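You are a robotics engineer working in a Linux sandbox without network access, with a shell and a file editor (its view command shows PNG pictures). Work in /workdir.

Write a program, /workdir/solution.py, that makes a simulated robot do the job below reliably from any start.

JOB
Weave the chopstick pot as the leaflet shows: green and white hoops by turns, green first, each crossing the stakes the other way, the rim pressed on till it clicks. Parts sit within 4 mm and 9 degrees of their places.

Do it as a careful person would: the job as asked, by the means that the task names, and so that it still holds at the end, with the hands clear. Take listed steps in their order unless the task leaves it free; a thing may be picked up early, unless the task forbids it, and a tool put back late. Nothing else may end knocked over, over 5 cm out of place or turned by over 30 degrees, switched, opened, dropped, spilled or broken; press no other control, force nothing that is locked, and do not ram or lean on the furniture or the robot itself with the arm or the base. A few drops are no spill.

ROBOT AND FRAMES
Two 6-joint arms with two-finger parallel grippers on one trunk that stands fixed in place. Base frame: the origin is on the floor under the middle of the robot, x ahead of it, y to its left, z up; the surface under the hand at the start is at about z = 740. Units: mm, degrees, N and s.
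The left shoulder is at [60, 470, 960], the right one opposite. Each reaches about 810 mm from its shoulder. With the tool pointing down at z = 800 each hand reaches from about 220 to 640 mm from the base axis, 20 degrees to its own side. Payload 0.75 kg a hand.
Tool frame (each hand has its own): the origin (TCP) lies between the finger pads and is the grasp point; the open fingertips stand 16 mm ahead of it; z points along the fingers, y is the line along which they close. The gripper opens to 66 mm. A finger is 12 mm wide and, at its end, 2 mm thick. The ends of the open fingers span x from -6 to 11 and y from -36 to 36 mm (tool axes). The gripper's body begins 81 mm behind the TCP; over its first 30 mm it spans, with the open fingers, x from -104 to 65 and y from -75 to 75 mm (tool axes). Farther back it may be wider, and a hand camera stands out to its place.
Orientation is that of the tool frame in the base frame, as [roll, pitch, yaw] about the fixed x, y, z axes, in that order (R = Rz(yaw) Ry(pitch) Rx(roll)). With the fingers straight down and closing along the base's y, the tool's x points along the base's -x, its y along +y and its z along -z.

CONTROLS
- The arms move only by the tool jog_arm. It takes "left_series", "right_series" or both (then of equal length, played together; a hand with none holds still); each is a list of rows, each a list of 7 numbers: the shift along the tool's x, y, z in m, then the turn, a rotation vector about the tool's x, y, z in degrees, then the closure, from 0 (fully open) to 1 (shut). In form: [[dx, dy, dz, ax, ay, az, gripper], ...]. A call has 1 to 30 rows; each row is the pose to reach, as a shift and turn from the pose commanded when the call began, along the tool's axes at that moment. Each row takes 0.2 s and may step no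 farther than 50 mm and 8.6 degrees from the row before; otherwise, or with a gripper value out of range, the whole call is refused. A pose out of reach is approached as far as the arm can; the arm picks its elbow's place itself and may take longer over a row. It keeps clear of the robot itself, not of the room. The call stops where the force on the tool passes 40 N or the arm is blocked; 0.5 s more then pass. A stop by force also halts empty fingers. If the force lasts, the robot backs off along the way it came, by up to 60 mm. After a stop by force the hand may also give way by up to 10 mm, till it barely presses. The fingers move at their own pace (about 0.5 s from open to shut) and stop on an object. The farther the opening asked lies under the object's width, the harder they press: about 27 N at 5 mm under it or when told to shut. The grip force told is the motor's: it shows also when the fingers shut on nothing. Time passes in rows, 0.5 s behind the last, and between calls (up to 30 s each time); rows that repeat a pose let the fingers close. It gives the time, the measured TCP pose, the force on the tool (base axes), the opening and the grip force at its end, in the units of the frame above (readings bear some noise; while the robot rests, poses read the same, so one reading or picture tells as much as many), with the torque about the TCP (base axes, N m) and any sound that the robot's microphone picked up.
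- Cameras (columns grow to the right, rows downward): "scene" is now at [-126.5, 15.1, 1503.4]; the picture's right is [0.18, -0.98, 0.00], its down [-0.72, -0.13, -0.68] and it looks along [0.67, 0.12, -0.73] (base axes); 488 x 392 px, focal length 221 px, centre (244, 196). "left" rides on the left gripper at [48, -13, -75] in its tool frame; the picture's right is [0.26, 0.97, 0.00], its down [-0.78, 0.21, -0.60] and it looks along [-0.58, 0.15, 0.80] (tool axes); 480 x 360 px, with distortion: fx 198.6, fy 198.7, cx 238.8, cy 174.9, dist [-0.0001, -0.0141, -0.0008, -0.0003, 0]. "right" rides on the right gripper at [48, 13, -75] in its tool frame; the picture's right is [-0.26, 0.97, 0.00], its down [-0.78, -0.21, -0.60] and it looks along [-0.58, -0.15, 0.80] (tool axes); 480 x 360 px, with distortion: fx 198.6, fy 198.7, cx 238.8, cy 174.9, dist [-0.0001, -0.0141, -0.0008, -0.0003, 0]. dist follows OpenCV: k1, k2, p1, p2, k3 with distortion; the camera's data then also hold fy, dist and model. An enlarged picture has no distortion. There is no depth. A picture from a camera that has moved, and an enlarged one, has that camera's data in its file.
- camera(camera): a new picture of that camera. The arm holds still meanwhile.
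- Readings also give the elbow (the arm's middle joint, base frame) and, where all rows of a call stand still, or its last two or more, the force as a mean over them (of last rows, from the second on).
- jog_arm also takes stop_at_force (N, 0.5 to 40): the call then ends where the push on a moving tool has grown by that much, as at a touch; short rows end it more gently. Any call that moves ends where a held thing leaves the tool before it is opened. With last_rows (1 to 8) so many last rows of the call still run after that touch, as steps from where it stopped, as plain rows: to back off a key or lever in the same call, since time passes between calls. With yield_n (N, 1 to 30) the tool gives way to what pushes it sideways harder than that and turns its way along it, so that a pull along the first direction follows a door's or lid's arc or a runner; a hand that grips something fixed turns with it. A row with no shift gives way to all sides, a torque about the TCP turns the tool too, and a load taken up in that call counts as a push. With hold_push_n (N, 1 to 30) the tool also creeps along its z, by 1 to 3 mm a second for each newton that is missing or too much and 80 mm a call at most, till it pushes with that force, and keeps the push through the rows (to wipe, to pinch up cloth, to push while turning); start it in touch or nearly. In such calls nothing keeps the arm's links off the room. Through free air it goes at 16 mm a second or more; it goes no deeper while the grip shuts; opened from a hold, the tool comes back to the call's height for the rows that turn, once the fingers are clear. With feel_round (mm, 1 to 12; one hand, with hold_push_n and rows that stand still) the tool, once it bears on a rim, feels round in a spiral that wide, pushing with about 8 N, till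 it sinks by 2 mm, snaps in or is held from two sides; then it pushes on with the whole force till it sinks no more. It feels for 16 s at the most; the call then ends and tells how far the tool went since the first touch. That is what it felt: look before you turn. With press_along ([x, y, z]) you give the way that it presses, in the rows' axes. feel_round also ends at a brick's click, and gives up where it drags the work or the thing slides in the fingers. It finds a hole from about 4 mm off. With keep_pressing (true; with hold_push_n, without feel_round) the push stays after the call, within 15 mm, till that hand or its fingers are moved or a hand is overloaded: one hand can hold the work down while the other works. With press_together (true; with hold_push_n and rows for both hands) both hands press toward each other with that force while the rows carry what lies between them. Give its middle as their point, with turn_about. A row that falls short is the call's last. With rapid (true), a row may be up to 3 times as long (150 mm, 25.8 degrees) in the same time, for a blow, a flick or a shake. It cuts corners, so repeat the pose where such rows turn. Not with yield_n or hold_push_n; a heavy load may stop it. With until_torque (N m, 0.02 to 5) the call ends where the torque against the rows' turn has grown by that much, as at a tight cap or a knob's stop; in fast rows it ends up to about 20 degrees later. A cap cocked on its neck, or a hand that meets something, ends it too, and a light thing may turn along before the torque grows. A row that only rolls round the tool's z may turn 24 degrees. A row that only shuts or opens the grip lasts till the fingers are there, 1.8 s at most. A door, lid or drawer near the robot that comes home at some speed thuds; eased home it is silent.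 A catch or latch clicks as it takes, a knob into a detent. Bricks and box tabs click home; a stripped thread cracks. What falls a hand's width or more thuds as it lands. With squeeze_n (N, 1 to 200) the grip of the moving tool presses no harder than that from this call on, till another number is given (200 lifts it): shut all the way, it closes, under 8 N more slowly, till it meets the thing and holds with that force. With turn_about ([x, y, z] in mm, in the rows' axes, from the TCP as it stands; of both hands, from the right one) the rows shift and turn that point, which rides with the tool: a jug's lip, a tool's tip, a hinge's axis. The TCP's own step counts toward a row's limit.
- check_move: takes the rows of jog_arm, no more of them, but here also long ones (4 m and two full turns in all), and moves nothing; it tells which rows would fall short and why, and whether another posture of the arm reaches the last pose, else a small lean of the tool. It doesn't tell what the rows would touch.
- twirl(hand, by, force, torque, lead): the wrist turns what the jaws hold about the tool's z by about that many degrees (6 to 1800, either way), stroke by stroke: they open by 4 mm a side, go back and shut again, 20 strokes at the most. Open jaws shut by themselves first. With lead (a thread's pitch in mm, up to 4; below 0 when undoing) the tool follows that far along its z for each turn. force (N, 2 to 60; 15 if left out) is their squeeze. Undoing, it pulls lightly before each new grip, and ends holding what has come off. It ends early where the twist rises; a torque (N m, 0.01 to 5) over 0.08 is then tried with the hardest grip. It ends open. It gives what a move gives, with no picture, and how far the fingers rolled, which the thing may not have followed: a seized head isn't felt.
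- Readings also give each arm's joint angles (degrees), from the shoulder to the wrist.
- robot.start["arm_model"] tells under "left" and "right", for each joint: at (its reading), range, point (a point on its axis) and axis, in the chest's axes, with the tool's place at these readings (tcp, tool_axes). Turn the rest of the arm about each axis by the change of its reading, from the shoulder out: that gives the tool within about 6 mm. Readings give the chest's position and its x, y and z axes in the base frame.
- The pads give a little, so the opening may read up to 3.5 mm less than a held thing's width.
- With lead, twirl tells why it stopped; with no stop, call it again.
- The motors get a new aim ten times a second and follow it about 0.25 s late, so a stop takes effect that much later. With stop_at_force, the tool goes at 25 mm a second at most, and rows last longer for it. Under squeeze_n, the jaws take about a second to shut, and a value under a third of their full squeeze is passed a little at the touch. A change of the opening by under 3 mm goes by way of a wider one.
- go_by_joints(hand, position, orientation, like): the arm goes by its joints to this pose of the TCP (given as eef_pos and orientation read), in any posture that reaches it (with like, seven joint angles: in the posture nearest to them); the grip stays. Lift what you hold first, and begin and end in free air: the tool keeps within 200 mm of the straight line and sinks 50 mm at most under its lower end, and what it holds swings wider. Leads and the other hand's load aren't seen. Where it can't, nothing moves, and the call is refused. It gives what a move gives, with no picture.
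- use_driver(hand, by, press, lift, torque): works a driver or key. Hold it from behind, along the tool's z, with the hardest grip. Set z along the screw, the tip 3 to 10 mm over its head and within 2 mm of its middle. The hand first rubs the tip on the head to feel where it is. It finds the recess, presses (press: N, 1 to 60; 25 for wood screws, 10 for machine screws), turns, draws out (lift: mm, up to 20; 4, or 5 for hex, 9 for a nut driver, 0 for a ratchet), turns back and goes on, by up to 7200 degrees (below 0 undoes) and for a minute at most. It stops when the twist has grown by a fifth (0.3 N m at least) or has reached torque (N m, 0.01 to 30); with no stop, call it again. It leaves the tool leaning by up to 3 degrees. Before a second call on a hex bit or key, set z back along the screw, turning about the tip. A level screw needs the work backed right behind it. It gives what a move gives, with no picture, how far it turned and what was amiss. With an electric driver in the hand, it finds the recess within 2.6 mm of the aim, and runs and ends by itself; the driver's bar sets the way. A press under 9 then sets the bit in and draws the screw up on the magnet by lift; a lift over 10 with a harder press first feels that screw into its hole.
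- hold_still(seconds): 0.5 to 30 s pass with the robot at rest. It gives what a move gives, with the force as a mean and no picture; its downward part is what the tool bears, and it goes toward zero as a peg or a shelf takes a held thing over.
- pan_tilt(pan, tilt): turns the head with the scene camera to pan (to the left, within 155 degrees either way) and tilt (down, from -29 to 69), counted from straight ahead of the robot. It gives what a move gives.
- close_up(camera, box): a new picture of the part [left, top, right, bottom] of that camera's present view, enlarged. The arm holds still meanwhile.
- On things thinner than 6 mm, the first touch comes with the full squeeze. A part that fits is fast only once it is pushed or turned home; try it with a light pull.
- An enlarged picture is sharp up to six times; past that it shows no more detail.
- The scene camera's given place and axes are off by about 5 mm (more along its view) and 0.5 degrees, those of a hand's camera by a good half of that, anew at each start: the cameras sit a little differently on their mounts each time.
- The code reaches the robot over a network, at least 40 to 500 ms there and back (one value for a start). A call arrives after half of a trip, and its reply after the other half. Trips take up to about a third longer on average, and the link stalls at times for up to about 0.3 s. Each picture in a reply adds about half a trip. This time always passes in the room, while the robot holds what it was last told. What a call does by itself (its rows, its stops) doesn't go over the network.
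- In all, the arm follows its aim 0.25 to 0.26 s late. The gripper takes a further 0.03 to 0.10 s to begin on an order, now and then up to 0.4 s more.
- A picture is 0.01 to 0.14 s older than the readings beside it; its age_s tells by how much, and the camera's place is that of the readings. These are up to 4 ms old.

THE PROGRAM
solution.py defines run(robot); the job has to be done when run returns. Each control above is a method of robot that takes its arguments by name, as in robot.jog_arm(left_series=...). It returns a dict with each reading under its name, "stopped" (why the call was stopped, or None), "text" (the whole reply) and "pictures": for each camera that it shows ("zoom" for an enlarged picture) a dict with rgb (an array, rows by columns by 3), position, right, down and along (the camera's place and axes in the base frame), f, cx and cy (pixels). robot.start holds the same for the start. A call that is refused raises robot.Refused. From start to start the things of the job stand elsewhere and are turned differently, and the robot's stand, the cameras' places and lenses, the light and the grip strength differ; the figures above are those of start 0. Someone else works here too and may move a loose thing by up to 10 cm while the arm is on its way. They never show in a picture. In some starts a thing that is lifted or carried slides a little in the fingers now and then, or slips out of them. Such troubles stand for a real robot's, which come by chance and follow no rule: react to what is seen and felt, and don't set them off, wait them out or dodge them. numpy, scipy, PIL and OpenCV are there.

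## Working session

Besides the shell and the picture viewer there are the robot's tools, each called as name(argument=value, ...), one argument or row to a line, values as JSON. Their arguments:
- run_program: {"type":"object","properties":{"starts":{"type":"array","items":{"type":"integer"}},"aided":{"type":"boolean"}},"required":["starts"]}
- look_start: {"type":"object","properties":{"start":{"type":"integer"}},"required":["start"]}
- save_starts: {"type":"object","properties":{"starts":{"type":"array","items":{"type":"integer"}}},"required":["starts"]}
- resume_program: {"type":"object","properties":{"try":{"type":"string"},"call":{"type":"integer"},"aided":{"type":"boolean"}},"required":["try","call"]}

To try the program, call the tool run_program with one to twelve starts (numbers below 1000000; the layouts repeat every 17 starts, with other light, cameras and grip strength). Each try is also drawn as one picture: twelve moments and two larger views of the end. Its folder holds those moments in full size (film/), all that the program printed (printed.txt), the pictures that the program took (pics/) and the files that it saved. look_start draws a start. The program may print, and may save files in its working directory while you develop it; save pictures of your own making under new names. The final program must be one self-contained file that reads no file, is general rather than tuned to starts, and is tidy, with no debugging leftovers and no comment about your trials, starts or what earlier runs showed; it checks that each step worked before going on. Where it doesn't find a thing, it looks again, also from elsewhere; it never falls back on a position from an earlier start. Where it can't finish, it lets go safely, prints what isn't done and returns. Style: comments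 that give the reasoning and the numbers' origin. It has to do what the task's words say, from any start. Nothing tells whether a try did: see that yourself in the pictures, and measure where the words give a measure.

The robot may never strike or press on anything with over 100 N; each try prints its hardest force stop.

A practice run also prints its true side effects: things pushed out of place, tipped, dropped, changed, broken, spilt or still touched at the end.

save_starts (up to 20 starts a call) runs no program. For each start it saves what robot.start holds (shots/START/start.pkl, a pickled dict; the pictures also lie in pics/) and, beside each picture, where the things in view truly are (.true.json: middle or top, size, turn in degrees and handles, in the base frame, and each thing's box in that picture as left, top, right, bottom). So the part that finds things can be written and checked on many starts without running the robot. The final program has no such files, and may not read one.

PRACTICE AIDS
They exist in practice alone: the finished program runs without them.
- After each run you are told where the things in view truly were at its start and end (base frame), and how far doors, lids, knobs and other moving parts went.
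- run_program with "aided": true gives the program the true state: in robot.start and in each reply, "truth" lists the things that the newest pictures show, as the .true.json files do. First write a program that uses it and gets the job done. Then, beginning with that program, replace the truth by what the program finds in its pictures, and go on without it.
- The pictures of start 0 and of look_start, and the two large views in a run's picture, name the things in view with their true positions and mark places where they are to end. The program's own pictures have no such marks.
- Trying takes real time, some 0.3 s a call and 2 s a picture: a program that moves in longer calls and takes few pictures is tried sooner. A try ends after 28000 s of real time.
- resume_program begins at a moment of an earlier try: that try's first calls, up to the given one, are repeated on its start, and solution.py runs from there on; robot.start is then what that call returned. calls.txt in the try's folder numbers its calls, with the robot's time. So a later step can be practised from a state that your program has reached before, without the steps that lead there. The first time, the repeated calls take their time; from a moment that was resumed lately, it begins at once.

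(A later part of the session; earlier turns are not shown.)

```bash
cd /workdir && cat dev/rec.py dev/tail.py dev/dbg.py dev/show.py dev/plan_test.py; ls runs; cat runs/017_start3/log.txt | head -230
```

```text
import os, traceback
REC=[]; CALLS=[0]; NOW=[0.]; STOP_AFTER=None; RESUME=None
_LOG=open('log.txt','w')
def log(*a):
    print('%4d %5.0f'%(CALLS[0],NOW[0]),*[round(float(x),2) if isinstance(x,(float,np.floating)) else x for x in a],file=_LOG,flush=True)
_RECF=open('rec.pk','wb')
def rec(tag,v=None,**k):
    d=dict(tag=tag,call=CALLS[0],**k)
    if 'thing' in d: d['kind']=type(d['thing']).__name__; t=d.pop('thing'); d['state']=dict(pose=t.pose,filled=getattr(t,'filled',None),rings=[type(r).__name__ for r in getattr(t,'rings',[])])
    if v is not None: d.update(png=cv2.imencode('.png',v.rgb)[1],f=v.f,centre=v.centre,pose=v.pose,q=v.q,tool=v.tool,hidden=cv2.imencode('.png',v.hidden)[1])
    pickle.dump(d,_RECF); _RECF.flush()
def note(arm):
    r=arm.reply; extra={k:v for k,v in r.items() if 'sound' in k or 'hear' in k}
    lines=[l for l in r['text'].split('\n') if any(w in l.lower() for w in ('sound','click','thud','heard'))]
    if r['stopped'] or lines or extra: log('  !!',arm.name,r['stopped'],lines,extra)
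class Counted:
    def __init__(s,robot): s._r=robot; s.start=robot.start; s.Refused=robot.Refused
    def __getattr__(s,n):
        f=getattr(s._r,n)
        def g(**k):
            r=f(**k); CALLS[0]+=1; NOW[0]=r.get('time_s',NOW[0]); return r
        return g
def _pack(x,seen):
    if type(x).__name__=='Counted': return ('robot',)
    if type(x).__name__ in ('Job','Arm','Pot','Rack','Green','White','Rim','Stake'):
        if id(x) in seen: return ('ref',id(x))
        seen.add(id(x)); return ('obj',id(x),type(x).__name__,{k:_pack(v,seen) for k,v in x.__dict__.items() if k!='reply'})
    if type(x) in (list,tuple): return ('seq',type(x).__name__,[_pack(v,seen) for v in x])
    return ('val',x)
def _unpack(p,robot,objs):
    if p[0]=='robot': return robot
    if p[0]=='ref': return objs[p[1]]
    if p[0]=='obj':
        o=objs[p[1]]=object.__new__(globals()[p[2]])
        for k,v in p[3].items(): setattr(o,k,_unpack(v,robot,objs))
        return o
    if p[0]=='seq': return {'list':list,'tuple':tuple}[p[1]](_unpack(v,robot,objs) for v in p[2])
    return p[1]
class Enough(Exception): pass
def checkpoint(job):
    os.makedirs('cp',exist_ok=True); pickle.dump(_pack(job,set()),open('cp/%d.pkl'%CALLS[0],'wb')); log('--- step')
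    if STOP_AFTER and STOP_AFTER(job): raise Enough
def make(robot):
    robot=Counted(robot)
    if not RESUME: return Job(robot)
    CALLS[0]=RESUME[1]; job=_unpack(pickle.load(open('/workdir/runs/%s/cp/%d.pkl'%RESUME,'rb')),robot,{})
    for arm in job.arms: arm.reply=robot.start
    return job
_run=run
def run(robot):
    try: _run(robot)
    except Enough: pass
    except Exception: log(traceback.format_exc()); print(traceback.format_exc()[-600:])
    print('calls',CALLS[0],'time',NOW[0])
import time, json, pickle
np.set_printoptions(precision=2, suppress=True, linewidth=200)
def draw(v,marks,k=2,col=(0,255,255),im=None):
    if im is None: im=cv2.resize(v.rgb,None,fx=k,fy=k,interpolation=cv2.INTER_CUBIC)
    if len(marks)==0: return im
    uv=v.pixel(marks[:,:3])
    for u,ok in zip(uv,v.shows(uv)):
        if np.isfinite(u).all() and abs(u).max()<5000: cv2.circle(im,tuple(int(a) for a in ((u+.5)*k-.5)*16),14,col if ok else (255,0,255),-1,cv2.LINE_AA,4)
    return im
def save(im,f='/tmp/m.png'): cv2.imwrite(f,np.ascontiguousarray(im[...,::-1]))
def tile(ims,cols):
    ims=list(ims); h=max(i.shape[0] for i in ims); w=max(i.shape[1] for i in ims)
    ims=[np.pad(i,((0,h-i.shape[0]),(0,w-i.shape[1]),(0,0))) for i in ims]; ims+=[ims[0]*0]*(-len(ims)%cols)
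    return np.vstack([np.hstack(ims[i:i+cols]) for i in range(0,len(ims),cols)])
import sys,glob
def log(*a): pass
def rec(*a,**k): pass
def note(*a): pass
for f in ('a_geom','b_view','c_arm','d_parts','e_job'): exec(open(f'/workdir/src/{f}.py').read())
exec(open('/workdir/dev/dbg.py').read())
def load(run):
    out=[]; f=open(glob.glob(f'/workdir/runs/{run}*/rec.pk')[0],'rb')
    try:
        while 1: out.append(pickle.load(f))
    except (EOFError,pickle.UnpicklingError): return out
def mk(d):
    R=d['pose'][:3,:3]; rgb=d['rgb'] if 'rgb' in d else cv2.imdecode(d['png'],-1)
    v=View(dict(rgb=rgb,f=d['f'],cx=d['centre'][0]+.5,cy=d['centre'][1]+.5,position=d['pose'][:3,3],right=R[:,0],down=R[:,1],along=R[:,2]))
    v.hidden=cv2.imdecode(d['hidden'],-1) if 'png' in d else np.unpackbits(d['hidden'])[:v.hidden.size].reshape(v.hidden.shape).copy(); v.q=d.get('q'); v.tool=d.get('tool'); return v
def thing_of(d):
    K=globals()[d['kind']]; t=K()
    if 'state' in d:
        t.pose=d['state']['pose']
        if d['state']['filled'] is not None: t.filled=d['state']['filled']
        if K is Pot: t.rings=[globals()[r]() for r in d['state']['rings']]
    return t
def label(im,t): cv2.putText(im,str(t),(4,16),0,.5,(255,255,0),1,cv2.LINE_AA); return im
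def pic(d,k=1,marks=True):
    v=mk(d); im=cv2.resize(v.rgb,None,fx=k,fy=k,interpolation=cv2.INTER_CUBIC); T=d.get('T')
    if marks and T is not None:
        if 'm' in d: draw(v,moved(T,d['m']),k,im=im)
        elif d.get('kind')=='Stake': draw(v,moved(T,Stake.shape.outline(T,v)[::2]),k,im=im)
        elif 'kind' in d:
            for vv,mo,_ in thing_of(d).model(v,T): draw(vv,moved(T,mo(T,vv)),k,im=im)
    return label(im,'%s %s %s %.2f'%(d['call'],d['tag'],d.get('kind',''),d.get('share',0)))
if __name__=='__main__' and len(sys.argv)>2:
    R=load(sys.argv[1]); sel=eval('lambda d,c,t,k:'+sys.argv[2]); a=sys.argv[3:]+[None]*3
    ds=[d for d in R if sel(d,d['call'],d['tag'],d.get('kind'))]; print(len(ds))
    save(tile([pic(d,float(a[1] or 1),a[2]!='0') for d in ds[:16]],int(a[0] or 4)))
exec(open('/workdir/dev/show.py').read().split("if __name__")[0])
import pickle
sys.path.insert(0,'/workdir/dev'); from layouts import things
class Fake: pass
def setup(s,seed=0):
    rng=np.random.default_rng(seed+s*100); r=Fake(); r.start=pickle.load(open(f'/workdir/shots/{s}/start.pkl','rb'))
    J=Job(r); th=things(s); st=np.array([t['centre'] for t in th if 'stake' in t['name']])
    f=[t for t in th if 'foot' in t['name']][0]; J.pot.pose=level(f['centre'],766,f['yaw']+rng.uniform(0,45))
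    J.rack.pose=level(st.mean(0),770,heading(st[-1]-st[0]))
    hs=sorted([t for t in th if 'hoop' in t['name']],key=lambda t:-t['centre'][1])
    for i,t in enumerate(hs):
        h=(Green if i<4 else White)(); h.pose=level(t['centre'],h.top,rng.uniform(0,90)); J.rings.append(h)
    mid=np.mean([t['centre'][:2] for t in hs[4:]],0)
    for K in (White,Rim):
        while 1:
            p=mid+rng.uniform([-20,-200],[200,100])
            if all(t.room(p)>62 for t in J.things) and norm(p-J.right.shoulder[:2])<640: break
        h=K(); h.pose=level(p,h.top,rng.uniform(0,90)); J.rings.append(h)
    J.chart(); return J
def simulate(s,seed=0):
    J=setup(s,seed); out=[]; L=J.left
    def take_ring(arm,G,ring,purpose):
        J.rings.remove(ring); lean=round(180-tilt(G))
        if purpose=='ferry':
            c,T=J.best_place(arm,ring,G); ring.pose=T; J.rings.append(ring); out.append(f'{ring.name[0]}{arm.name[0].upper()}{lean}>{L.distance(T):.0f}')
        else:
            n=len(J.pot.rings); c=min(J.strain(arm,J.pot.pose@level((0,0),143,t)@G,10,J.solids(J.pot),lift=25) for t in range(45*n,45*n+360,max(ring.period,30)))
            J.pot.rings.append(ring); out.append(f'[{ring.name[0]}{lean}:{c:.0f}]')
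    J.take_ring=take_ring
    try:
        while L.distance(J.pot.pose)>NEAR_ENOUGH:
            t=time.time(); goal,T,bl=J.plan_drag(); J.corridor=J.pot.pose[:2,3].copy(),goal
            if bl: J.ferry(bl[0]); continue
            out.append(f'drag{norm(goal-J.pot.pose[:2,3]):.0f}/{180-tilt(T):.0f}({time.time()-t:.1f}s)'); J.pot.pose[:2,3]=goal; J.corridor=None
        out.append('pot%.0f'%L.distance(J.pot.pose))
        while J.rack.filled:
            k,G,o=J.best_stake(); c,j,turn=J.best_slot(inv(G),o); J.rack.filled.remove(k); J.pot.filled.add(j)
            out.append(f'{j}'+('w' if o>10 else '')+(f'/{180-tilt(G):.0f}' if tilt(G)<179 else ''))
        for i in range(30):
            if len(J.pot.rings)==9: break
            J.take_next_ring()
    except Trouble as e: out.append('FAIL '+str(e))
    print(s,' '.join(out),flush=True)
if __name__=='__main__':
    for s in (eval(sys.argv[1]) if len(sys.argv)>1 else range(17)): simulate(s,int(sys.argv[2]) if len(sys.argv)>2 else 0)
002_start1
003_start0
004_start0
005_start0
006_start3
007_start3
007_start8
008_start14
008_start3
008_start8
009_start3
010_start3
011_start3
012_start11
012_start13
012_start15
012_start4
012_start5
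012_start9
013_start5
013_start8
014_start8
015_start3
015_start5
016_start3
016_start5
017_start3
017_start5
   0     0 --- step
   6    11 mount right [-0.62  0.07 -1.35  0.    0.   -0.01] 1.0
   8    19     see right white hoop [301.08 -40.02 754.36  -0.05   0.05   6.84] moved [12.15 -9.07  0.32 -1.11  2.21 -0.65] 0.93 [ 0.    0.58  0.3  -1.11 -3.01 -0.33]
  10    26     see right white hoop [301.49 -39.15 754.77  -0.2    0.25   6.87] moved [-0.86 -3.02  0.83  0.3   0.08 -0.19] 0.87 [ 0.23  1.5  -1.09 -1.42 -2.1  -0.11]
  13    36     see right white hoop [301.33 -36.08 755.09  -0.46  -0.51   6.15] moved [ 1.32  1.08  0.51 -0.62 -1.07 -0.14] 0.85 [ 0.46  1.62 -1.14 -1.45 -2.25  0.85]
  15    43     see right white hoop [304.06 -40.74 754.3   -0.45   0.12   5.4 ] moved [ 0.91 -1.8  -1.02 -0.02  0.55 -0.14] 0.73 [ 0.18  1.3  -0.74 -1.66 -2.34  1.37]
  15    43 studied right [  0.18   1.3   -0.74  -1.66  -2.34   1.37 303.31 -39.87   5.56] [ 1.5   0.73  0.91  0.16  0.28  0.45 11.59  7.38  1.56]
  19    54 mount left [-1.32 -1.17  3.33 -0.    0.    0.  ] 1.0
  21    62     see left foot [461.62 204.26 766.     0.02  -0.02   4.01] moved [-4.97 -0.9   1.58  1.28 -1.63 -1.13] 0.9 [ 0.    0.11  0.1  -1.9   0.42 -0.52]
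  23    68     see left foot [454.88 193.6  765.92  -0.17  -0.2    0.63] moved [-0.38 -2.63  0.18 -0.2  -0.39  0.01] 0.89 [-0.66  0.24 -0.08 -2.89  0.69  2.68]
  26    79     see left foot [459.45 191.   765.69   0.28  -0.09   1.57] moved [-0.66  3.73 -1.43  0.64 -0.05  0.46] 0.96 [-1.11  1.48 -1.84 -2.31  1.24  1.22]
  28    86     see left foot [459.13 190.5  766.18   0.2   -0.01   1.99] moved [ 2.11  0.95  0.43  0.09 -0.1   0.13] 0.9 [-1.52  1.29 -1.62 -1.93  1.24  0.14]
  28    86 studied left [ -1.52   1.29  -1.62  -1.93   1.24   0.14 458.34 189.78   1.87] [1.29 0.46 0.59 0.15 0.23 0.45 6.52 9.37 1.38]
  28    86 --- step
  30    94     see left foot [456.39 191.71 765.98   0.13   0.86   1.63] moved [-3.39  1.28 -2.42  0.07  1.09 -0.43] 0.83 [-1.5   0.95 -1.49 -1.9   1.2   0.11]
  30    94     see left rim [516.17   0.65 765.74   3.11  -0.31   3.97] moved False 0.88 [-1.55  1.79 -1.75 -1.93  1.37  0.14]
  30    94     see left green hoop [445.87 350.03 757.67  -2.34  -0.14  10.  ] moved False 0.96 [-1.49  1.17 -1.47 -1.81  1.31  0.05]
  30    94     see left white hoop [392.85 -63.76 758.83   1.74  -1.41  78.39] moved False 0.91 [-1.55  1.26 -1.7  -2.02  1.16  0.2 ]
  32   103     see left green hoop [261.89 331.51 757.91   1.21   5.41  11.1 ] moved False 0.85 [-1.28  1.11 -1.35 -1.83  0.87  0.04]
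  32   103     see left green hoop [313.84 459.15 749.11   0.14   2.74  72.13] moved False 0.84 [-1.49  1.26 -1.65 -1.86  1.24  0.08]
  34   111     see left green hoop [581.98 555.39 751.84  -2.21  -1.45  10.32] moved False 0.85 [-1.47  1.24 -1.59 -1.83  1.25  0.03]
  42   131     see left white hoop [273.46 -56.01 761.5    2.07  -1.84   4.05] moved False 0.93 [-1.58  1.25 -1.69 -2.08  1.19  0.13]
  42   131     see left white hoop [ 250.17 -180.68  758.39    0.88   -2.71   51.82] moved False 0.93 [-1.56  1.27 -1.67 -2.03  1.2   0.13]
  44   138     see left rack [276.53 122.26 770.81  -0.38  -0.61  62.67] moved False 1.0 [-1.49  1.31 -1.27 -1.92  1.23  0.13]
  47   150     see right white hoop [ 478.01 -183.37  756.71   -0.25    2.92   52.87] moved False 0.94 [ 0.18  1.03 -0.7  -1.69 -2.5   1.4 ]
  47   150 --- step
  47   150 take stake 7 lean 0.0 10 [-43.28  20.4   99.88   1.92  58.45 -17.57]
  50   162     see left rack [279.92 120.1  770.16  -0.14  -0.21  62.78] moved [ 1.04 -1.37 -1.94  0.13 -0.24  0.17] 0.99 [-1.54  1.29 -1.63 -1.95  1.24  0.15]
  51   162     top [-3.89 -1.16  0.1   0.18 -1.37 -1.35] 1.0
  52   165       trim [ 0.05  0.44  1.22 -0.07 -0.17  0.42]
  53   167       trim [ 1.01 -1.    1.09 -0.13 -0.18 -0.15]
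  53   167   at [ 0.42  1.29 -1.08  0.22 -0.03  0.15]
  57   172     held stake [-0.04 -0.11  0.03  0.57 -0.18 -1.08] 0.55 1.5
  57   172 --- step
  57   172 plant 7 180
  59   180     see left foot [452.73 193.42 765.92  -0.22   0.18   1.99] moved [-3.5   0.57 -0.96 -0.29  0.22  0.24] 0.95 [-1.47  0.75 -1.29 -1.82  1.22  0.04]
  62   184     held stake [-0.43  1.14 -0.07 -0.42 -0.14  0.31] 0.97 1.5
  63   184     see left foot [455.   192.29 765.9   -0.1    0.15   1.94] moved [ 1.95 -0.84  0.38  0.13 -0.04 -0.04] 0.95 [-1.47  0.85 -1.4  -1.83  1.22  0.06]
  63   184    end [-2.15 -2.65 19.97]
  63   184       trim [-4.24  0.22 16.98  0.35 -0.01  0.45]
  64   189       trim [-1.   -2.94  0.73 -0.23 -0.19 -0.12]
  65   190       trim [-0.95 -2.65  0.45 -0.31 -0.12 -0.21]
  66   192       trim [ 0.17 -0.24  0.05 -0.24 -0.05 -0.11]
  68   192     held stake [ 0.03 -0.06 -0.02  0.14  0.06  0.03] 0.95 1.5
  69   192     see left foot [454.99 192.18 765.9   -0.13   0.15   1.95] moved [ 0.02 -0.18 -0.16 -0.03  0.01  0.01] 0.92 [-1.47  0.82 -1.38 -1.83  1.22  0.05]
  69   192    end [-0.2  -0.85  3.13]
  69   192       trim [-1.62  0.17  0.13 -0.36  0.14 -0.14]
  70   196       trim [ 0.05 -0.17 -1.11 -0.35 -0.01 -0.09]
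  71   197       trim [-1.03  0.69 -0.61 -0.22  0.13 -0.09]
  72   199       trim [-0.73  0.51 -0.51 -0.29  0.06 -0.09]
  73   200       trim [-0.44  0.31 -0.51 -0.29  0.06 -0.09]
  74   202       trim [ 0.04 -0.07 -0.21 -0.35 -0.01 -0.09]
  76   202     held stake [ 0.01 -0.05 -0.   -0.04  0.06 -0.3 ] 0.91 1.5
  77   202     see left foot [455.18 192.3  765.89  -0.12   0.17   1.97] moved [ 0.08  0.12 -0.02  0.02  0.04  0.02] 0.93 [-1.47  0.82 -1.38 -1.82  1.21  0.05]
  77   202    end [ 0.87 -0.1   3.26]
  77   202       trim [-0.33 -0.01  0.26 -0.48 -0.11 -0.41]
  78   206    sunk [ 0.71  0.25 -3.98] [ 2.6 -2.   5. ]
  80   211    pressed 6 [  2.04   1.89 -21.83] [-4.4  2.   6.1]
  83   215     see left foot [455.29 192.42 765.87  -0.09   0.13   2.61] moved [ 0.34  0.2  -0.15  0.04 -0.05  0.65] 0.92 [-1.48  0.79 -1.36 -1.84  1.22  0.06]
  84   215     top [-0.23  0.02  0.2   0.06  0.01 -1.57] 0.93
  84   215 --- step
  84   215 take stake 6 lean 0.0 10 [-47.29  22.87  97.06   2.04  59.26 -21.71]
  86   222     see left rack [278.17 117.66 770.25   0.2   -0.24  62.77] moved [-2.74  0.52 -0.07  0.29 -0.22  0.  ] 0.99 [-1.55  1.28 -1.65 -1.97  1.24  0.16]
  87   222     top [ 4.95 -0.17  0.15 -0.85  1.65 -1.67] 0.99
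  88   226       trim [-0.18  0.14  0.73 -0.21 -0.34 -0.09]
  89   228       trim [-0.23  0.27 -0.77  0.07 -0.17  0.04]
  89   228   at [-0.08 -0.37  0.77  0.12  0.14 -0.04]
  93   232     held stake [-0.03  0.13  0.01  0.57  0.24 -0.5 ] 0.75 1.8
  93   232 --- step
  93   232 plant 0 0
  95   240     see left foot [456.51 191.05 765.87   0.11  -0.17   2.4 ] moved [ 2.14 -0.33 -0.17  0.28 -0.37 -0.03] 0.93 [-1.55  0.77 -1.35 -1.95  1.23  0.13]
  98   244     held stake [-0.52  1.44 -0.05 -0.89 -0.45  0.  ] 0.96 1.8
  99   244     see left foot [457.32 190.16 765.9    0.08  -0.21   2.41] moved [ 1.   -0.72  0.3  -0.04 -0.08  0.05] 0.93 [-1.57  0.83 -1.39 -1.97  1.26  0.15]
  99   244    end [-0.38  0.08 16.39]
  99   244       trim [-1.39  0.64 13.39 -0.88  0.04 -0.08]
 100   249       trim [-0.54  1.86 -2.05  0.03  0.3   0.02]
 101   251       trim [ 1.1  -0.52 -1.69 -0.16 -0.01 -0.18]
 102   252       trim [ 0.42 -0.16 -1.48 -0.06  0.1  -0.18]
 103   254       trim [-0.34  0.39 -0.96  0.03  0.2  -0.18]
 104   255       trim [ 0.58 -0.37  0.53 -0.06  0.1  -0.09]
 107   256     held stake [-0.3   0.56 -0.01  0.17 -0.1  -0.05] 0.92 1.8
 108   256     see left foot [457.05 190.55 765.87   0.05  -0.16   2.41] moved [-0.25  0.2  -0.29 -0.04  0.07 -0.02] 0.9 [-1.57  0.78 -1.35 -1.95  1.26  0.14]
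 108   256    end [ 2.87 -1.95  4.89]
 108   256       trim [ 1.99 -1.22  1.9  -0.04 -0.1  -0.23]
 109   261       trim [-1.52  0.05  0.41  0.22  0.55 -0.14]
 110   263       trim [ 1.3  -0.39  1.36  0.14  0.14 -0.15]
 111   264       trim [ 1.19 -0.49  1.16  0.14  0.14 -0.14]
 112   266       trim [ 1.2  -0.49  0.86  0.15  0.14 -0.14]
 113   267       trim [ 0.24  0.31  3.09  0.33  0.35 -0.16]
 116   268     held stake [ 0.23 -0.68  0.03  0.03  0.07 -0.28] 0.9 1.8
 117   268     see left foot [457.07 190.64 765.85   0.    -0.15   2.44] moved [ 0.1  -0.08  0.08 -0.07 -0.    0.01] 0.9 [-1.56  0.78 -1.33 -1.94  1.27  0.13]
 117   268    end [ 4.2  -3.71  4.06]
 117   268       trim [ 3.39 -2.93  1.07  0.2   0.12 -0.53]
 118   273       trim [ 0.05 -0.16 -1.04  0.81  0.86 -0.46]
 119   274       trim [ 0.21 -0.75 -1.49  0.26  0.13 -0.12]
 120   276       trim [ 0.02 -0.64 -1.19  0.26  0.13 -0.12]
 121   277       trim [-0.33 -0.36 -0.48  0.25  0.23 -0.12]
 123   277     held stake [-0.33  1.02 -0.06  0.3  -0.04  0.74] 0.85 1.8
 124   277     see left foot [456.78 190.41 765.88   0.06  -0.19   2.41] moved [-0.26 -0.02  0.12  0.07 -0.05 -0.01] 0.91 [-1.57  0.8  -1.36 -1.96  1.26  0.14]
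 124   277    end [ 2.06 -0.9   3.58]
 124   277       trim [ 1.13 -0.21  0.59  0.33  0.09  0.62]
 125   282       trim [ 1.31 -0.2   4.4   0.26  0.03 -0.2 ]
 126   283       trim [ 1.17 -0.36  1.2   0.35  0.23 -0.2 ]
 127   284       trim [ 1.   -0.77  0.2   0.35  0.33 -0.2 ]
 128   286       trim [ 1.15 -0.85  0.29  0.36  0.23 -0.19]
 129   287       trim [ 1.15 -0.85  0.39  0.36  0.23 -0.19]
 132   289     held stake [ 0.17 -0.52  0.05 -0.5  -0.02 -0.65] 0.92 1.8
 133   289     see left foot [456.75 190.52 765.87   0.04  -0.16   2.42] moved [-0.08  0.03 -0.01 -0.02  0.04 -0.  ] 0.92 [-1.56  0.8  -1.35 -1.95  1.26  0.14]
 133   289    end [ 2.56 -4.65  3.94]
 133   289       trim [ 1.8  -3.94  0.94 -0.21  0.2  -0.91]
 134   293       trim [-0.68 -0.25  3.64  0.17  0.58 -0.27]
 135   295       trim [ 1.58 -0.35  1.71  0.08  0.48 -0.06]
 136   296       trim [-1.08  0.39  0.28  0.54  1.1  -0.17]
 137   298       trim [ 1.34 -0.87 -1.43  0.01 -0.03 -0.23]
 138   299       trim [ 0.59 -0.67 -1.02  0.01  0.07 -0.23]
 140   303    sunk [ 1.44 -0.97  1.19] [-14.9  11.1   1.9]
 141   303     see left foot [457.08 190.15 765.88   0.08  -0.19   2.4 ] moved [ 0.36 -0.25 -0.15  0.06 -0.02 -0.  ] 0.91 [-1.57  0.78 -1.34 -1.96  1.26  0.15]
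 143   303     held stake [-0.18  0.72 -0.03  0.31  0.14  0.62] 0.89 1.8
 143   303    blocked [ 1.77 -1.13  1.58]
 146   307     held stake [-0.18  0.75 -0.01 -0.99 -0.26 -0.08] 0.97 1.8
 147   307     see left foot [456.83 190.25 765.9    0.1   -0.23   2.37] moved [-0.21  0.21  0.06  0.03 -0.05 -0.02] 0.91 [-1.58  0.79 -1.36 -1.97  1.26  0.15]
 147   307    end [ 0.68 -3.2   7.67]
 147   307       trim [-0.17 -2.57  4.66 -1.09 -0.12 -0.11]
 148   312       trim [ 2.28 -1.87  3.17 -0.65 -0.41 -0.1 ]
 149   313       trim [ 0.1   0.35  1.71 -0.26  0.01  0.2 ]
 150   314       trim [ 0.74 -1.66  1.28 -0.34 -0.19  0.2 ]
 151   316       trim [-0.31  0.11  0.   -0.04  0.03  0.4 ]
 153   316     held stake [ 0.02 -0.37 -0.01  0.64  0.01 -0.05] 0.91 1.8
 154   316     see left foot [456.93 190.48 765.86   0.02  -0.19   2.42] moved [ 0.08 -0.08 -0.09 -0.11  0.04  0.02] 0.91 [-1.57  0.77 -1.33 -1.95  1.27  0.14]
 154   316    end [ 1.43 -0.36  3.32]
 154   316       trim [0.49 0.31 0.32 0.66 0.04 0.34]
 155   320       trim [-0.59  0.86  2.23  0.7   0.13  0.42]
 156   322       trim [ 0.74 -1.2   2.08  0.52 -0.18  0.42]
 157   323       trim [-2.07  2.18 -1.73  1.09  0.46  0.73]
 158   325       trim [-0.86  0.83 -0.87  0.27  0.4   0.24]
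 159   326       trim [ 0.26  0.19 -1.3   0.18  0.19  0.25]
 162   328     held stake [-0.03 -0.04  0.02 -0.05 -0.02 -0.13] 0.9 1.8
 163   328     see left foot [456.66 190.24 765.88   0.04  -0.2    2.4 ] moved [-0.22 -0.14  0.13  0.02 -0.02 -0.01] 0.92 [-1.57  0.79 -1.34 -1.96  1.27  0.14]
 163   328    end [ 3.1  -2.94  4.91]
 163   328       trim [ 2.25 -2.2   1.92 -0.12 -0.02  0.04]
 164   332       trim [-0.16  0.69 -0.78  0.39  0.62  0.3 ]
 165   333       trim [1.27 0.32 0.48 0.4  0.32 0.3 ]
 166   335       trim [ 1.21 -0.46  0.68  0.41  0.32  0.39]
 167   336       trim [ 0.83 -0.45  1.08  0.41  0.32  0.29]
 168   338       trim [ 0.47 -0.47  1.09  0.4   0.42  0.29]
 171   339     held stake [ 0.02 -0.07  0.01 -0.02 -0.   -0.05] 0.91 1.8
 172   339     see left foot [456.9  190.56 765.87   0.03  -0.19   2.4 ] moved [ 0.27  0.24 -0.17 -0.01  0.02  0.  ] 0.92 [-1.57  0.76 -1.32 -1.95  1.27  0.14]
 172   339    end [ 2.38 -2.83  3.01]
 172   339       trim [ 1.54 -2.12  0.02  0.36  0.45  0.26]
 173   344       trim [ 1.29 -1.26  1.78  0.39  0.4   0.33]
 174   345       trim [1.19 0.79 1.3  0.69 0.52 0.53]
 175   347       trim [-0.51  1.08 -1.15  0.88  0.83  0.54]
 176   348       trim [-1.02  0.9  -0.22  0.2   0.18  0.07]
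 177   350       trim [ 0.02  0.   -0.14  0.01 -0.03  0.08]
 179   350     held stake [ 0.03  0.02 -0.   -0.03 -0.02 -0.02] 0.92 1.8
 180   350     see left foot [456.91 190.37 765.89   0.06  -0.2    2.38] moved [-0.06 -0.04  0.26  0.04 -0.02 -0.01] 0.91 [-1.57  0.81 -1.36 -1.96  1.26  0.15]
 180   350    end [ 2.46 -2.48  3.3 ]
 180   350       trim [ 1.6  -1.77  0.3  -0.25 -0.12  0.03]
 181   354       trim [ 1.14 -0.57  0.17 -0.16 -0.15  0.07]
 182   355       trim [ 1.05 -0.37  0.07 -0.16 -0.15  0.07]
 183   357       trim [ 0.6  -0.28  0.08 -0.16 -0.05  0.07]
 184   358       trim [-1.7   0.53  0.33 -0.09  0.35 -0.03]
 185   360       trim [ 0.05  0.76  1.11 -0.18  0.15 -0.03]
 187   363    sunk [1.82 0.82 0.99] [-14.9   9.4   4.8]
 188   363     see left foot [457.11 190.35 765.89   0.08  -0.17   2.36] moved [ 0.11  0.02 -0.05  0.03  0.04 -0.02] 0.9 [-1.57  0.8  -1.36 -1.96  1.25  0.15]
 190   363     held stake [-0.05  0.3  -0.02  0.23  0.32  0.63] 0.9 1.8
 190   363    blocked [ 1.69 -0.05  1.52]
 193   368     held stake [-0.23  1.04 -0.04 -0.92 -0.3   0.07] 0.96 1.8
 194   368     see left foot [457.13 190.24 765.89   0.06  -0.18   2.37] moved [ 0.01 -0.17  0.09 -0.04 -0.02  0.  ] 0.93 [-1.57  0.82 -1.37 -1.96  1.26  0.14]
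 194   368    end [ 2.26 -1.96  8.37]
 194   368       trim [ 1.36 -1.27  5.37 -0.78 -0.38  0.05]
 195   372       trim [-1.58  1.53 -0.54 -0.18  0.34  0.08]
 196   374       trim [ 0.    0.63 -0.58 -0.37  0.03  0.08]
 197   375       trim [-0.    0.53 -0.48 -0.37  0.03  0.08]
 198   377       trim [-0.1  -0.02 -0.38 -0.47  0.03  0.08]
 200   377     held stake [ 0.06 -0.62  0.03  0.52 -0.07 -0.48] 0.9 1.8
 201   377     see left foot [456.73 190.52 765.87   0.05  -0.21   2.39] moved [-0.25  0.25 -0.33 -0.   -0.02  0.02] 0.91 [-1.57  0.76 -1.33 -1.96  1.27  0.14]
 201   377    end [ 2.21 -1.95  3.46]
 201   377       trim [ 1.33 -1.25  0.47 -0.06 -0.06 -0.47]
 202   381       trim [-2.41  1.45  0.85  0.23  0.51 -0.53]
 203   382       trim [-1.09  0.44  1.21  0.04  0.3  -0.53]
 204   384       trim [ 0.61 -0.32 -0.13 -0.06  0.1  -0.52]
 205   385       trim [ 0.64 -0.79  0.67 -0.05 -0.   -0.53]
 206   387       trim [ 0.29 -0.7   0.68 -0.05  0.1  -0.53]
 209   388     held stake [-0.06  0.31  0.    0.29  0.09  0.54] 0.88 1.8
 210   388     see left foot [456.73 190.38 765.89   0.06  -0.2    2.37] moved [-0.02 -0.09  0.24  0.01 -0.01 -0.01] 0.91 [-1.57  0.8  -1.35 -1.96  1.27  0.15]
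 210   388    end [ 1.61 -0.87  3.54]
 210   388       trim [ 0.68 -0.2   0.55  0.14  0.2   0.06]
 211   393       trim [0.1  1.24 0.44 0.22 0.2  0.13]
 212   395       trim [ 1.3  -0.06  1.31  0.03 -0.    0.12]
 213   396       trim [-2.55  1.4   0.01  0.5   0.71  0.02]
 214   398       trim [ 0.61 -0.65  0.52  0.22  0.2   0.02]
 215   399       trim [ 0.5  -0.65  1.63  0.22  0.21  0.01]
 218   400     held stake [ 0.07 -0.43  0.04 -0.16 -0.1  -0.55] 0.89 1.8
 219   400     see left foot [457.22 190.21 765.87   0.04  -0.17   2.39] moved [ 0.41 -0.27 -0.08 -0.02  0.05  0.  ] 0.92 [-1.57  0.78 -1.34 -1.95  1.26  0.14]
 219   400    end [ 3.16 -4.16  4.29]
 219   400       trim [ 2.37 -3.42  1.3  -0.02  0.03 -0.57]
 220   405       trim [-1.27 -0.01 -0.14  0.56  0.78 -0.46]
 221   406       trim [ 1.14 -0.25  0.8   0.37  0.47 -0.46]
 222   408       trim [ 0.38 -0.25  1.12  0.37  0.57 -0.46]
 223   409       trim [ 0.94 -0.24  1.11  0.37  0.47 -0.46]
 224   411       trim [ 1.02 -0.54  0.6   0.37  0.47 -0.46]
 227   412     held stake [ 0.08 -0.25  0.02 -0.07  0.04 -0.13] 0.91 1.8
 228   412     see left foot [456.87 190.5  765.86   0.04  -0.17   2.38] moved [-0.31  0.28 -0.17  0.    0.01 -0.01] 0.93 [-1.57  0.75 -1.32 -1.95  1.26  0.14]
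 228   412    end [ 2.49 -3.84  4.69]
 228   412       trim [ 1.68 -3.13  1.7   0.15  0.58 -0.61]
 229   417       trim [-0.6   0.74 -0.11  0.68  1.04  0.11]
 230   418       trim [ 0.04 -0.44  1.18 -0.07 -0.01 -0.05]
 231   420       trim [ 1.07 -0.53 -0.03 -0.17 -0.02 -0.05]
 232   421       trim [ 0.85 -0.16  0.47 -0.07 -0.01 -0.05]
 233   423       trim [ 0.85 -0.37  0.77 -0.07 -0.01 -0.15]
 235   426    sunk [ 2.45 -1.09  1.46] [-10.7   6.9   6. ]
 236   426     see left foot [456.92 190.   765.87   0.07  -0.18   2.36] moved [ 0.01 -0.36 -0.02  0.05 -0.01 -0.01] 0.91 [-1.57  0.76 -1.33 -1.96  1.26  0.15]
 238   426     held stake [ 0.16 -0.39  0.03  0.32  0.48 -0.08] 0.92 1.8
 238   426    blocked [ 2.29 -2.28  1.71]
 241   431     held stake [-0.14  0.78 -0.03 -0.5  -0.36  0.52] 0.96 1.8
 242   431     see left foot [456.82 190.01 765.91   0.08  -0.22   2.34] moved [-0.04  0.09  0.49 -0.01 -0.08 -0.01] 0.93 [-1.58  0.84 -1.38 -1.97  1.27  0.15]
 242   431    end [ 2.62 -2.24  8.2 ]
 242   431       trim [ 1.73 -1.54  5.21 -0.6  -0.39  0.55]
 243   435       trim [-0.72  1.79  0.96 -0.08  0.2   0.61]
 244   437       trim [ 0.47 -0.13  1.12 -0.29 -0.02 -0.09]
 245   438       trim [ 1.13 -0.79  0.91 -0.39 -0.12 -0.09]
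 246   440       trim [ 0.27 -0.13  0.92 -0.29 -0.02 -0.09]
 248   440     held stake [-0.05 -0.21  0.02  0.37 -0.09 -0.22] 0.9 1.8
 249   440     see left foot [457.12 190.15 765.88   0.05  -0.2    2.34] moved [ 0.27 -0.01 -0.33 -0.03  0.05 -0.01] 0.91 [-1.57  0.78 -1.34 -1.96  1.27  0.14]
 249   440    end [ 1.93 -1.7   4.5 ]
 249   440       trim [ 1.04 -1.02  1.5   0.   -0.14 -0.33]
 250   444       trim [-0.19  0.74  1.32  0.11 -0.05 -0.29]
 251   446       trim [-0.27  0.54 -1.38  0.31  0.16 -0.29]
 252   447       trim [-0.55 -0.88 -1.29  0.22  0.06 -0.29]
```

```bash
cd /workdir && grep -l feel_round dev/*.py; grep -n "feel_round\|hold_push\|stop_at_force" dev/*.py | cut -c1-220; sed -n 230,300p runs/017_start3/log.txt | cut -c1-150; grep -v "trim\|see " runs/017_start5/log.txt | tail -60 | cut -c1-150
```

```text
 252   447       trim [-0.55 -0.88 -1.29  0.22  0.06 -0.29]
 253   449       trim [-0.85 -0.47 -0.58  0.22  0.06 -0.19]
 254   450       trim [ 2.12 -1.35 -0.14 -0.07 -0.35 -0.19]
 257   452     held stake [-0.03 -0.02 -0.01  0.04 -0.02 -0.07] 0.9 1.8
 258   452     see left foot [456.82 190.18 765.87   0.03  -0.18   2.36] moved [-0.35 -0.03  0.06 -0.03  0.02  0.01] 0.92 [-1.56  0.79 -1.34 -1.95  1.
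 258   452    end [ 0.42 -1.21  3.97]
 258   452       trim [-0.49 -0.58  0.97  0.32  0.22 -0.34]
 259   456       trim [-0.04  0.1   3.28  0.39  0.04 -0.19]
 260   458       trim [ 2.74 -1.02  1.62  0.2  -0.27 -0.18]
 261   459       trim [-0.28  0.49 -0.41  0.58  0.25 -0.18]
 262   460       trim [ 1.57 -1.    0.14  0.4  -0.06 -0.18]
 263   462       trim [-1.51  1.6   0.43  0.77  0.46 -0.19]
 266   463     held stake [ 0.03  0.1  -0.01 -0.05 -0.02  0.09] 0.9 1.8
 267   463     see left foot [456.88 190.44 765.87   0.04  -0.25   2.33] moved [ 0.33  0.28 -0.28  0.02 -0.08 -0.01] 0.93 [-1.58  0.74 -1.3  -1.96  1.
 267   463    end [ 1.44 -2.43  4.39]
 267   463       trim [ 0.57 -1.77  1.4   0.36  0.27 -0.16]
 268   468       trim [-0.75  1.1  -0.92  0.88  0.91 -0.1 ]
 269   470       trim [ 1.05  0.24 -0.15  0.03 -0.23 -0.06]
 270   471       trim [ 1.39 -0.8   0.63 -0.06 -0.33 -0.16]
 271   473       trim [ 1.21 -1.02  1.74 -0.07 -0.23 -0.17]
 272   474       trim [ 1.   -0.75  1.25  0.03 -0.23 -0.17]
 275   476     held stake [ 0.11 -0.39  0.03  0.01  0.07 -0.12] 0.91 1.8
 276   476     see left foot [456.71 190.31 765.88   0.04  -0.2    2.32] moved [-0.32 -0.12  0.24 -0.01  0.04 -0.03] 0.93 [-1.57  0.78 -1.34 -1.95  1.
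 276   476    end [ 2.63 -3.26  3.13]
 276   476       trim [ 1.8  -2.54  0.14 -0.06 -0.11 -0.33]
 277   480       trim [ 1.69 -0.91  0.66  0.05 -0.1  -0.17]
 278   481       trim [ 1.5  -0.71  0.77  0.05 -0.1  -0.17]
 279   483       trim [ 1.4  -0.71  0.87  0.05 -0.1  -0.17]
 280   484       trim [-1.88  0.59  1.14  0.22  0.41 -0.17]
 281   486       trim [-0.91  0.52 -0.17  0.32  0.41 -0.17]
 283   489    sunk [ 1.85 -1.1   1.1 ] [-16.4  10.5   2.6]
 284   489     see left foot [457.02 190.28 765.88   0.08  -0.21   2.34] moved [ 0.32  0.08 -0.17  0.07  0.    0.03] 0.92 [-1.58  0.76 -1.33 -1.97  1.
 286   489     held stake [-0.01  0.08 -0.01  0.18  0.29  0.09] 0.91 1.8
 286   489    blocked [ 1.65 -2.16  1.67]
 287   494 TROUBLE the stake does not find its slot
 287   494 --- step
 287   494 plant 0 180
 290   504     see left foot [452.87 191.26 765.85  -0.13   0.06   2.41] moved [-4.99  0.39  0.59 -0.28  0.3  -0.07] 0.91 [-1.52  0.85 -1.38 -1.88  1.
 293   508     held stake [ 0.07  0.25 -0.04 -0.65 -0.39  0.75] 0.98 1.8
 294   508     see left foot [454.81 191.66 765.89  -0.3    0.1    2.53] moved [ 1.71 -0.34  0.12 -0.24  0.06  0.06] 0.92 [-1.49  0.86 -1.37 -1.81  1.
 294   508    end [-3.89  1.89 21.17]
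 294   508       trim [-4.89  2.43 18.17  0.79  0.28  0.79]
 295   513       trim [-0.37 -1.61  0.92 -0.21 -0.1  -0.07]
 296   514       trim [-0.52  0.2   0.92 -0.12  0.1   0.02]
 297   516       trim [ 0.9  -0.06  1.73 -0.22 -0.1   0.03]
 298   517       trim [ 0.4  -0.76  0.83 -0.22 -0.   -0.08]
 299   519       trim [ 0.62  0.27  0.91 -0.13  0.   -0.18]
 302   520     held stake [-0.08  0.19 -0.03  0.31  0.05  0.23] 0.93 1.8
 303   520     see left foot [455.18 191.77 765.91  -0.31   0.08   2.54] moved [ 0.38  0.11 -0.03 -0.01 -0.01  0.01] 0.9 [-1.49  0.84 -1.37 -1.82  1.2
 303   520    end [-0.72 -2.25  4.2 ]
 303   520       trim [-1.57 -1.65  1.21 -0.54  0.13 -0.11]
 304   525       trim [ 0.62 -1.16 -1.57 -0.54  0.14 -0.05]
 305   527       trim [ 0.01 -0.27 -0.35 -0.54  0.24  0.04]
 307   527     held stake [ 0.01 -0.17 -0.01  0.1   0.05 -0.02] 0.92 1.8
 308   527     see left foot [454.99 191.82 765.91  -0.29   0.06   2.51] moved [-0.1   0.16  0.04  0.03 -0.03 -0.02] 0.9 [-1.49  0.85 -1.37 -1.83  1.2
 308   527    end [ 0.08 -1.44  3.55]
 308   527       trim [-0.81 -0.81  0.56 -0.72  0.24  0.03]
 309   531       trim [ 0.27  0.1   1.3  -0.67  0.21  0.04]
 310   532       trim [ 1.5  -0.35 -0.1  -0.76  0.01  0.06]
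 311   534       trim [ 0.93 -0.17 -0.19 -0.77  0.1  -0.14]
 312   535       trim [ 0.72  0.09 -0.22 -0.67  0.11 -0.15]
 313   537       trim [-0.03 -0.68 -0.21 -0.67  0.11 -0.24]
 316   538     held stake [ 0.08 -0.13 -0.    0.   -0.   -0.18] 0.92 1.8
 317   538     see left foot [455.15 191.52 765.89  -0.26   0.12   2.49] moved [-0.08 -0.29  0.05  0.03  0.07 -0.03] 0.92 [-1.48  0.87 -1.39 -1.82  1.
 317   538    end [-0.79 -0.4   3.05]
 317   538       trim [-1.72  0.19  0.06 -0.81  0.24 -0.38]
 318   542       trim [ 0.17  1.11  0.29 -0.71  0.13 -0.3 ]
 319   544       trim [-0.22 -0.97  1.69 -0.71  0.03 -0.61]
 320   546       trim [ 0.73  0.13  1.38 -0.7   0.14 -0.01]
 321   547       trim [ 0.47 -0.17  0.58 -0.7   0.24  0.09]
 322   548       trim [-0.01 -0.38  1.8  -0.71  0.34  0.08]
  67   174   touch [-1.04 -1.83  0.07  0.05 -0.24  0.05] [ 8.7 -5.  12.4]
  68   180   dragged [-4.02 -3.69  0.31  0.21 -0.53 -0.02] [14.5 -8.3  2. ]
  71   187 --- step
  71   187 take stake 7 lean 0.0 10 [-33.57  38.41  72.31  -1.65  70.57 -31.45]
  74   192     top [-2.93 -0.85  0.06 -0.64 -1.17 -1.28] 1.0
  77   198   at [-0.79 -0.43 -0.63  0.5  -0.03 -0.16]
  81   202     held stake [-0.29  0.28 -0.01  0.69 -0.11 -0.67] 0.86 1.1
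  81   202 --- step
  81   202 plant 0 180
  86   212     held stake [-0.41  1.61 -0.08 -0.59  0.35  0.92] 0.94 1.1
  87   212    end [ 1.28 -1.67 18.21]
  95   222     held stake [-0.22  0.42 -0.03 -0.22 -0.7  -0.21] 0.98 1.1
  96   222    end [-2.04 -0.01  3.74]
 104   232     held stake [-0.02 -0.02  0.   -0.03 -0.02 -0.38] 0.95 1.3
 105   232    end [1.14 0.05 3.3 ]
 106   236    sunk [ 2.9  -0.42  1.64] [ 4.3 -1.1 12. ]
 109   236     held stake [ 0.04 -0.38  0.01  0.24  0.02  0.1 ] 0.93 1.3
 109   236    blocked [ 2.55 -1.27  1.69]
 112   239     held stake [ 0.17  0.27 -0.01 -0.4   0.68  0.2 ] 0.95 1.3
 113   239    end [ 1.25 -0.82  6.02]
 121   249     held stake [-0.23  0.34 -0.03  0.1  -0.63  0.21] 0.9 1.3
 122   249    end [ 0.21 -0.47  2.55]
 126   254     held stake [-0.04  0.16 -0.02 -0.22 -0.05 -0.17] 0.94 1.3
 127   254    end [0.51 0.4  2.66]
 135   264     held stake [ 0.12 -0.48  0.02  0.13  0.08 -0.39] 0.92 1.3
 136   264    end [ 1.31 -1.02  3.83]
 144   275     held stake [ 0.07 -0.34  0.    0.08 -0.04 -0.08] 0.94 1.3
 145   275    end [1.69 0.04 3.08]
 150   284    sunk [ 1.97 -0.43  1.94] [1.5 0.2 9. ]
 153   284     held stake [ 0.13 -0.57  0.03  0.34  0.18 -0.17] 0.93 1.3
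 153   284    blocked [ 1.87 -0.95  1.71]
 156   287     held stake [-0.21  1.07 -0.06 -0.51 -0.18  0.55] 0.97 1.3
 157   287    end [ 0.36 -1.74  9.14]
 161   292     held stake [-0.09  0.21 -0.02 -0.08 -0.07 -0.01] 0.94 1.3
 162   292    end [ 0.78 -0.15  3.43]
 163   296    sunk [-1.79 -0.17 -4.43] [-11.2   4.4   1.6]
 165   300    pressed 6 [ -0.09  -0.67 -20.76] [ 1.   1.3 10.2]
 169   304     top [-0.04 -0.46  0.11  0.23 -0.18 -2.17] 0.93
 169   304 --- step
 169   304 take stake 6 lean 0.0 10 [-36.89  41.69  66.43  -1.03  73.11 -35.1 ]
 172   310     top [ 4.68 -4.55  0.08 -0.16  0.76 -0.7 ] 1.0
 176   317   at [-0.92 -0.5   0.93  0.21  0.19 -0.27]
 180   321     held stake [-0.38 -0.03  0.01  1.98 -0.18 -0.67] 0.86 1.0
 180   321 --- step
 180   321 plant 7 180
 185   330     held stake [-0.53  1.43 -0.05 -0.46 -0.29  0.15] 0.84 1.0
 186   330    end [-1.79 -0.81 19.09]
 190   335     held stake [ 0.02 -0.45  0.    0.56  0.08  0.2 ] 0.87 1.0
 191   335    end [ 1.02 -0.8   2.91]
 199   345     held stake [-0.11  0.74 -0.04 -0.23 -0.03  0.29] 0.91 1.0
 200   345    end [-0.37 -0.51  2.63]
 208   356     held stake [ 0.14 -0.73  0.06 -0.14 -0.   -0.61] 0.89 1.0
 209   356    end [1.06 1.67 2.17]
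 216   364     held stake [ 0.09 -0.35  0.01  0.13  0.08  0.19] 0.89 1.0
 217   364    end [0.92 0.79 3.36]
 218   369    sunk [ 0.2  -1.06 -4.36] [-1.4  0.9  4.4]
 220   373    pressed 6 [  1.44  -0.73 -20.33] [ 7.7 -3.1 13.1]
 221   375    pressed 14 [  1.15  -0.86 -20.43] [ 4.  -2.4 17.8]
 225   379     top [ 1.13 -4.62  0.    0.15 -0.25  0.74] 0.76
 225   379 --- step
```

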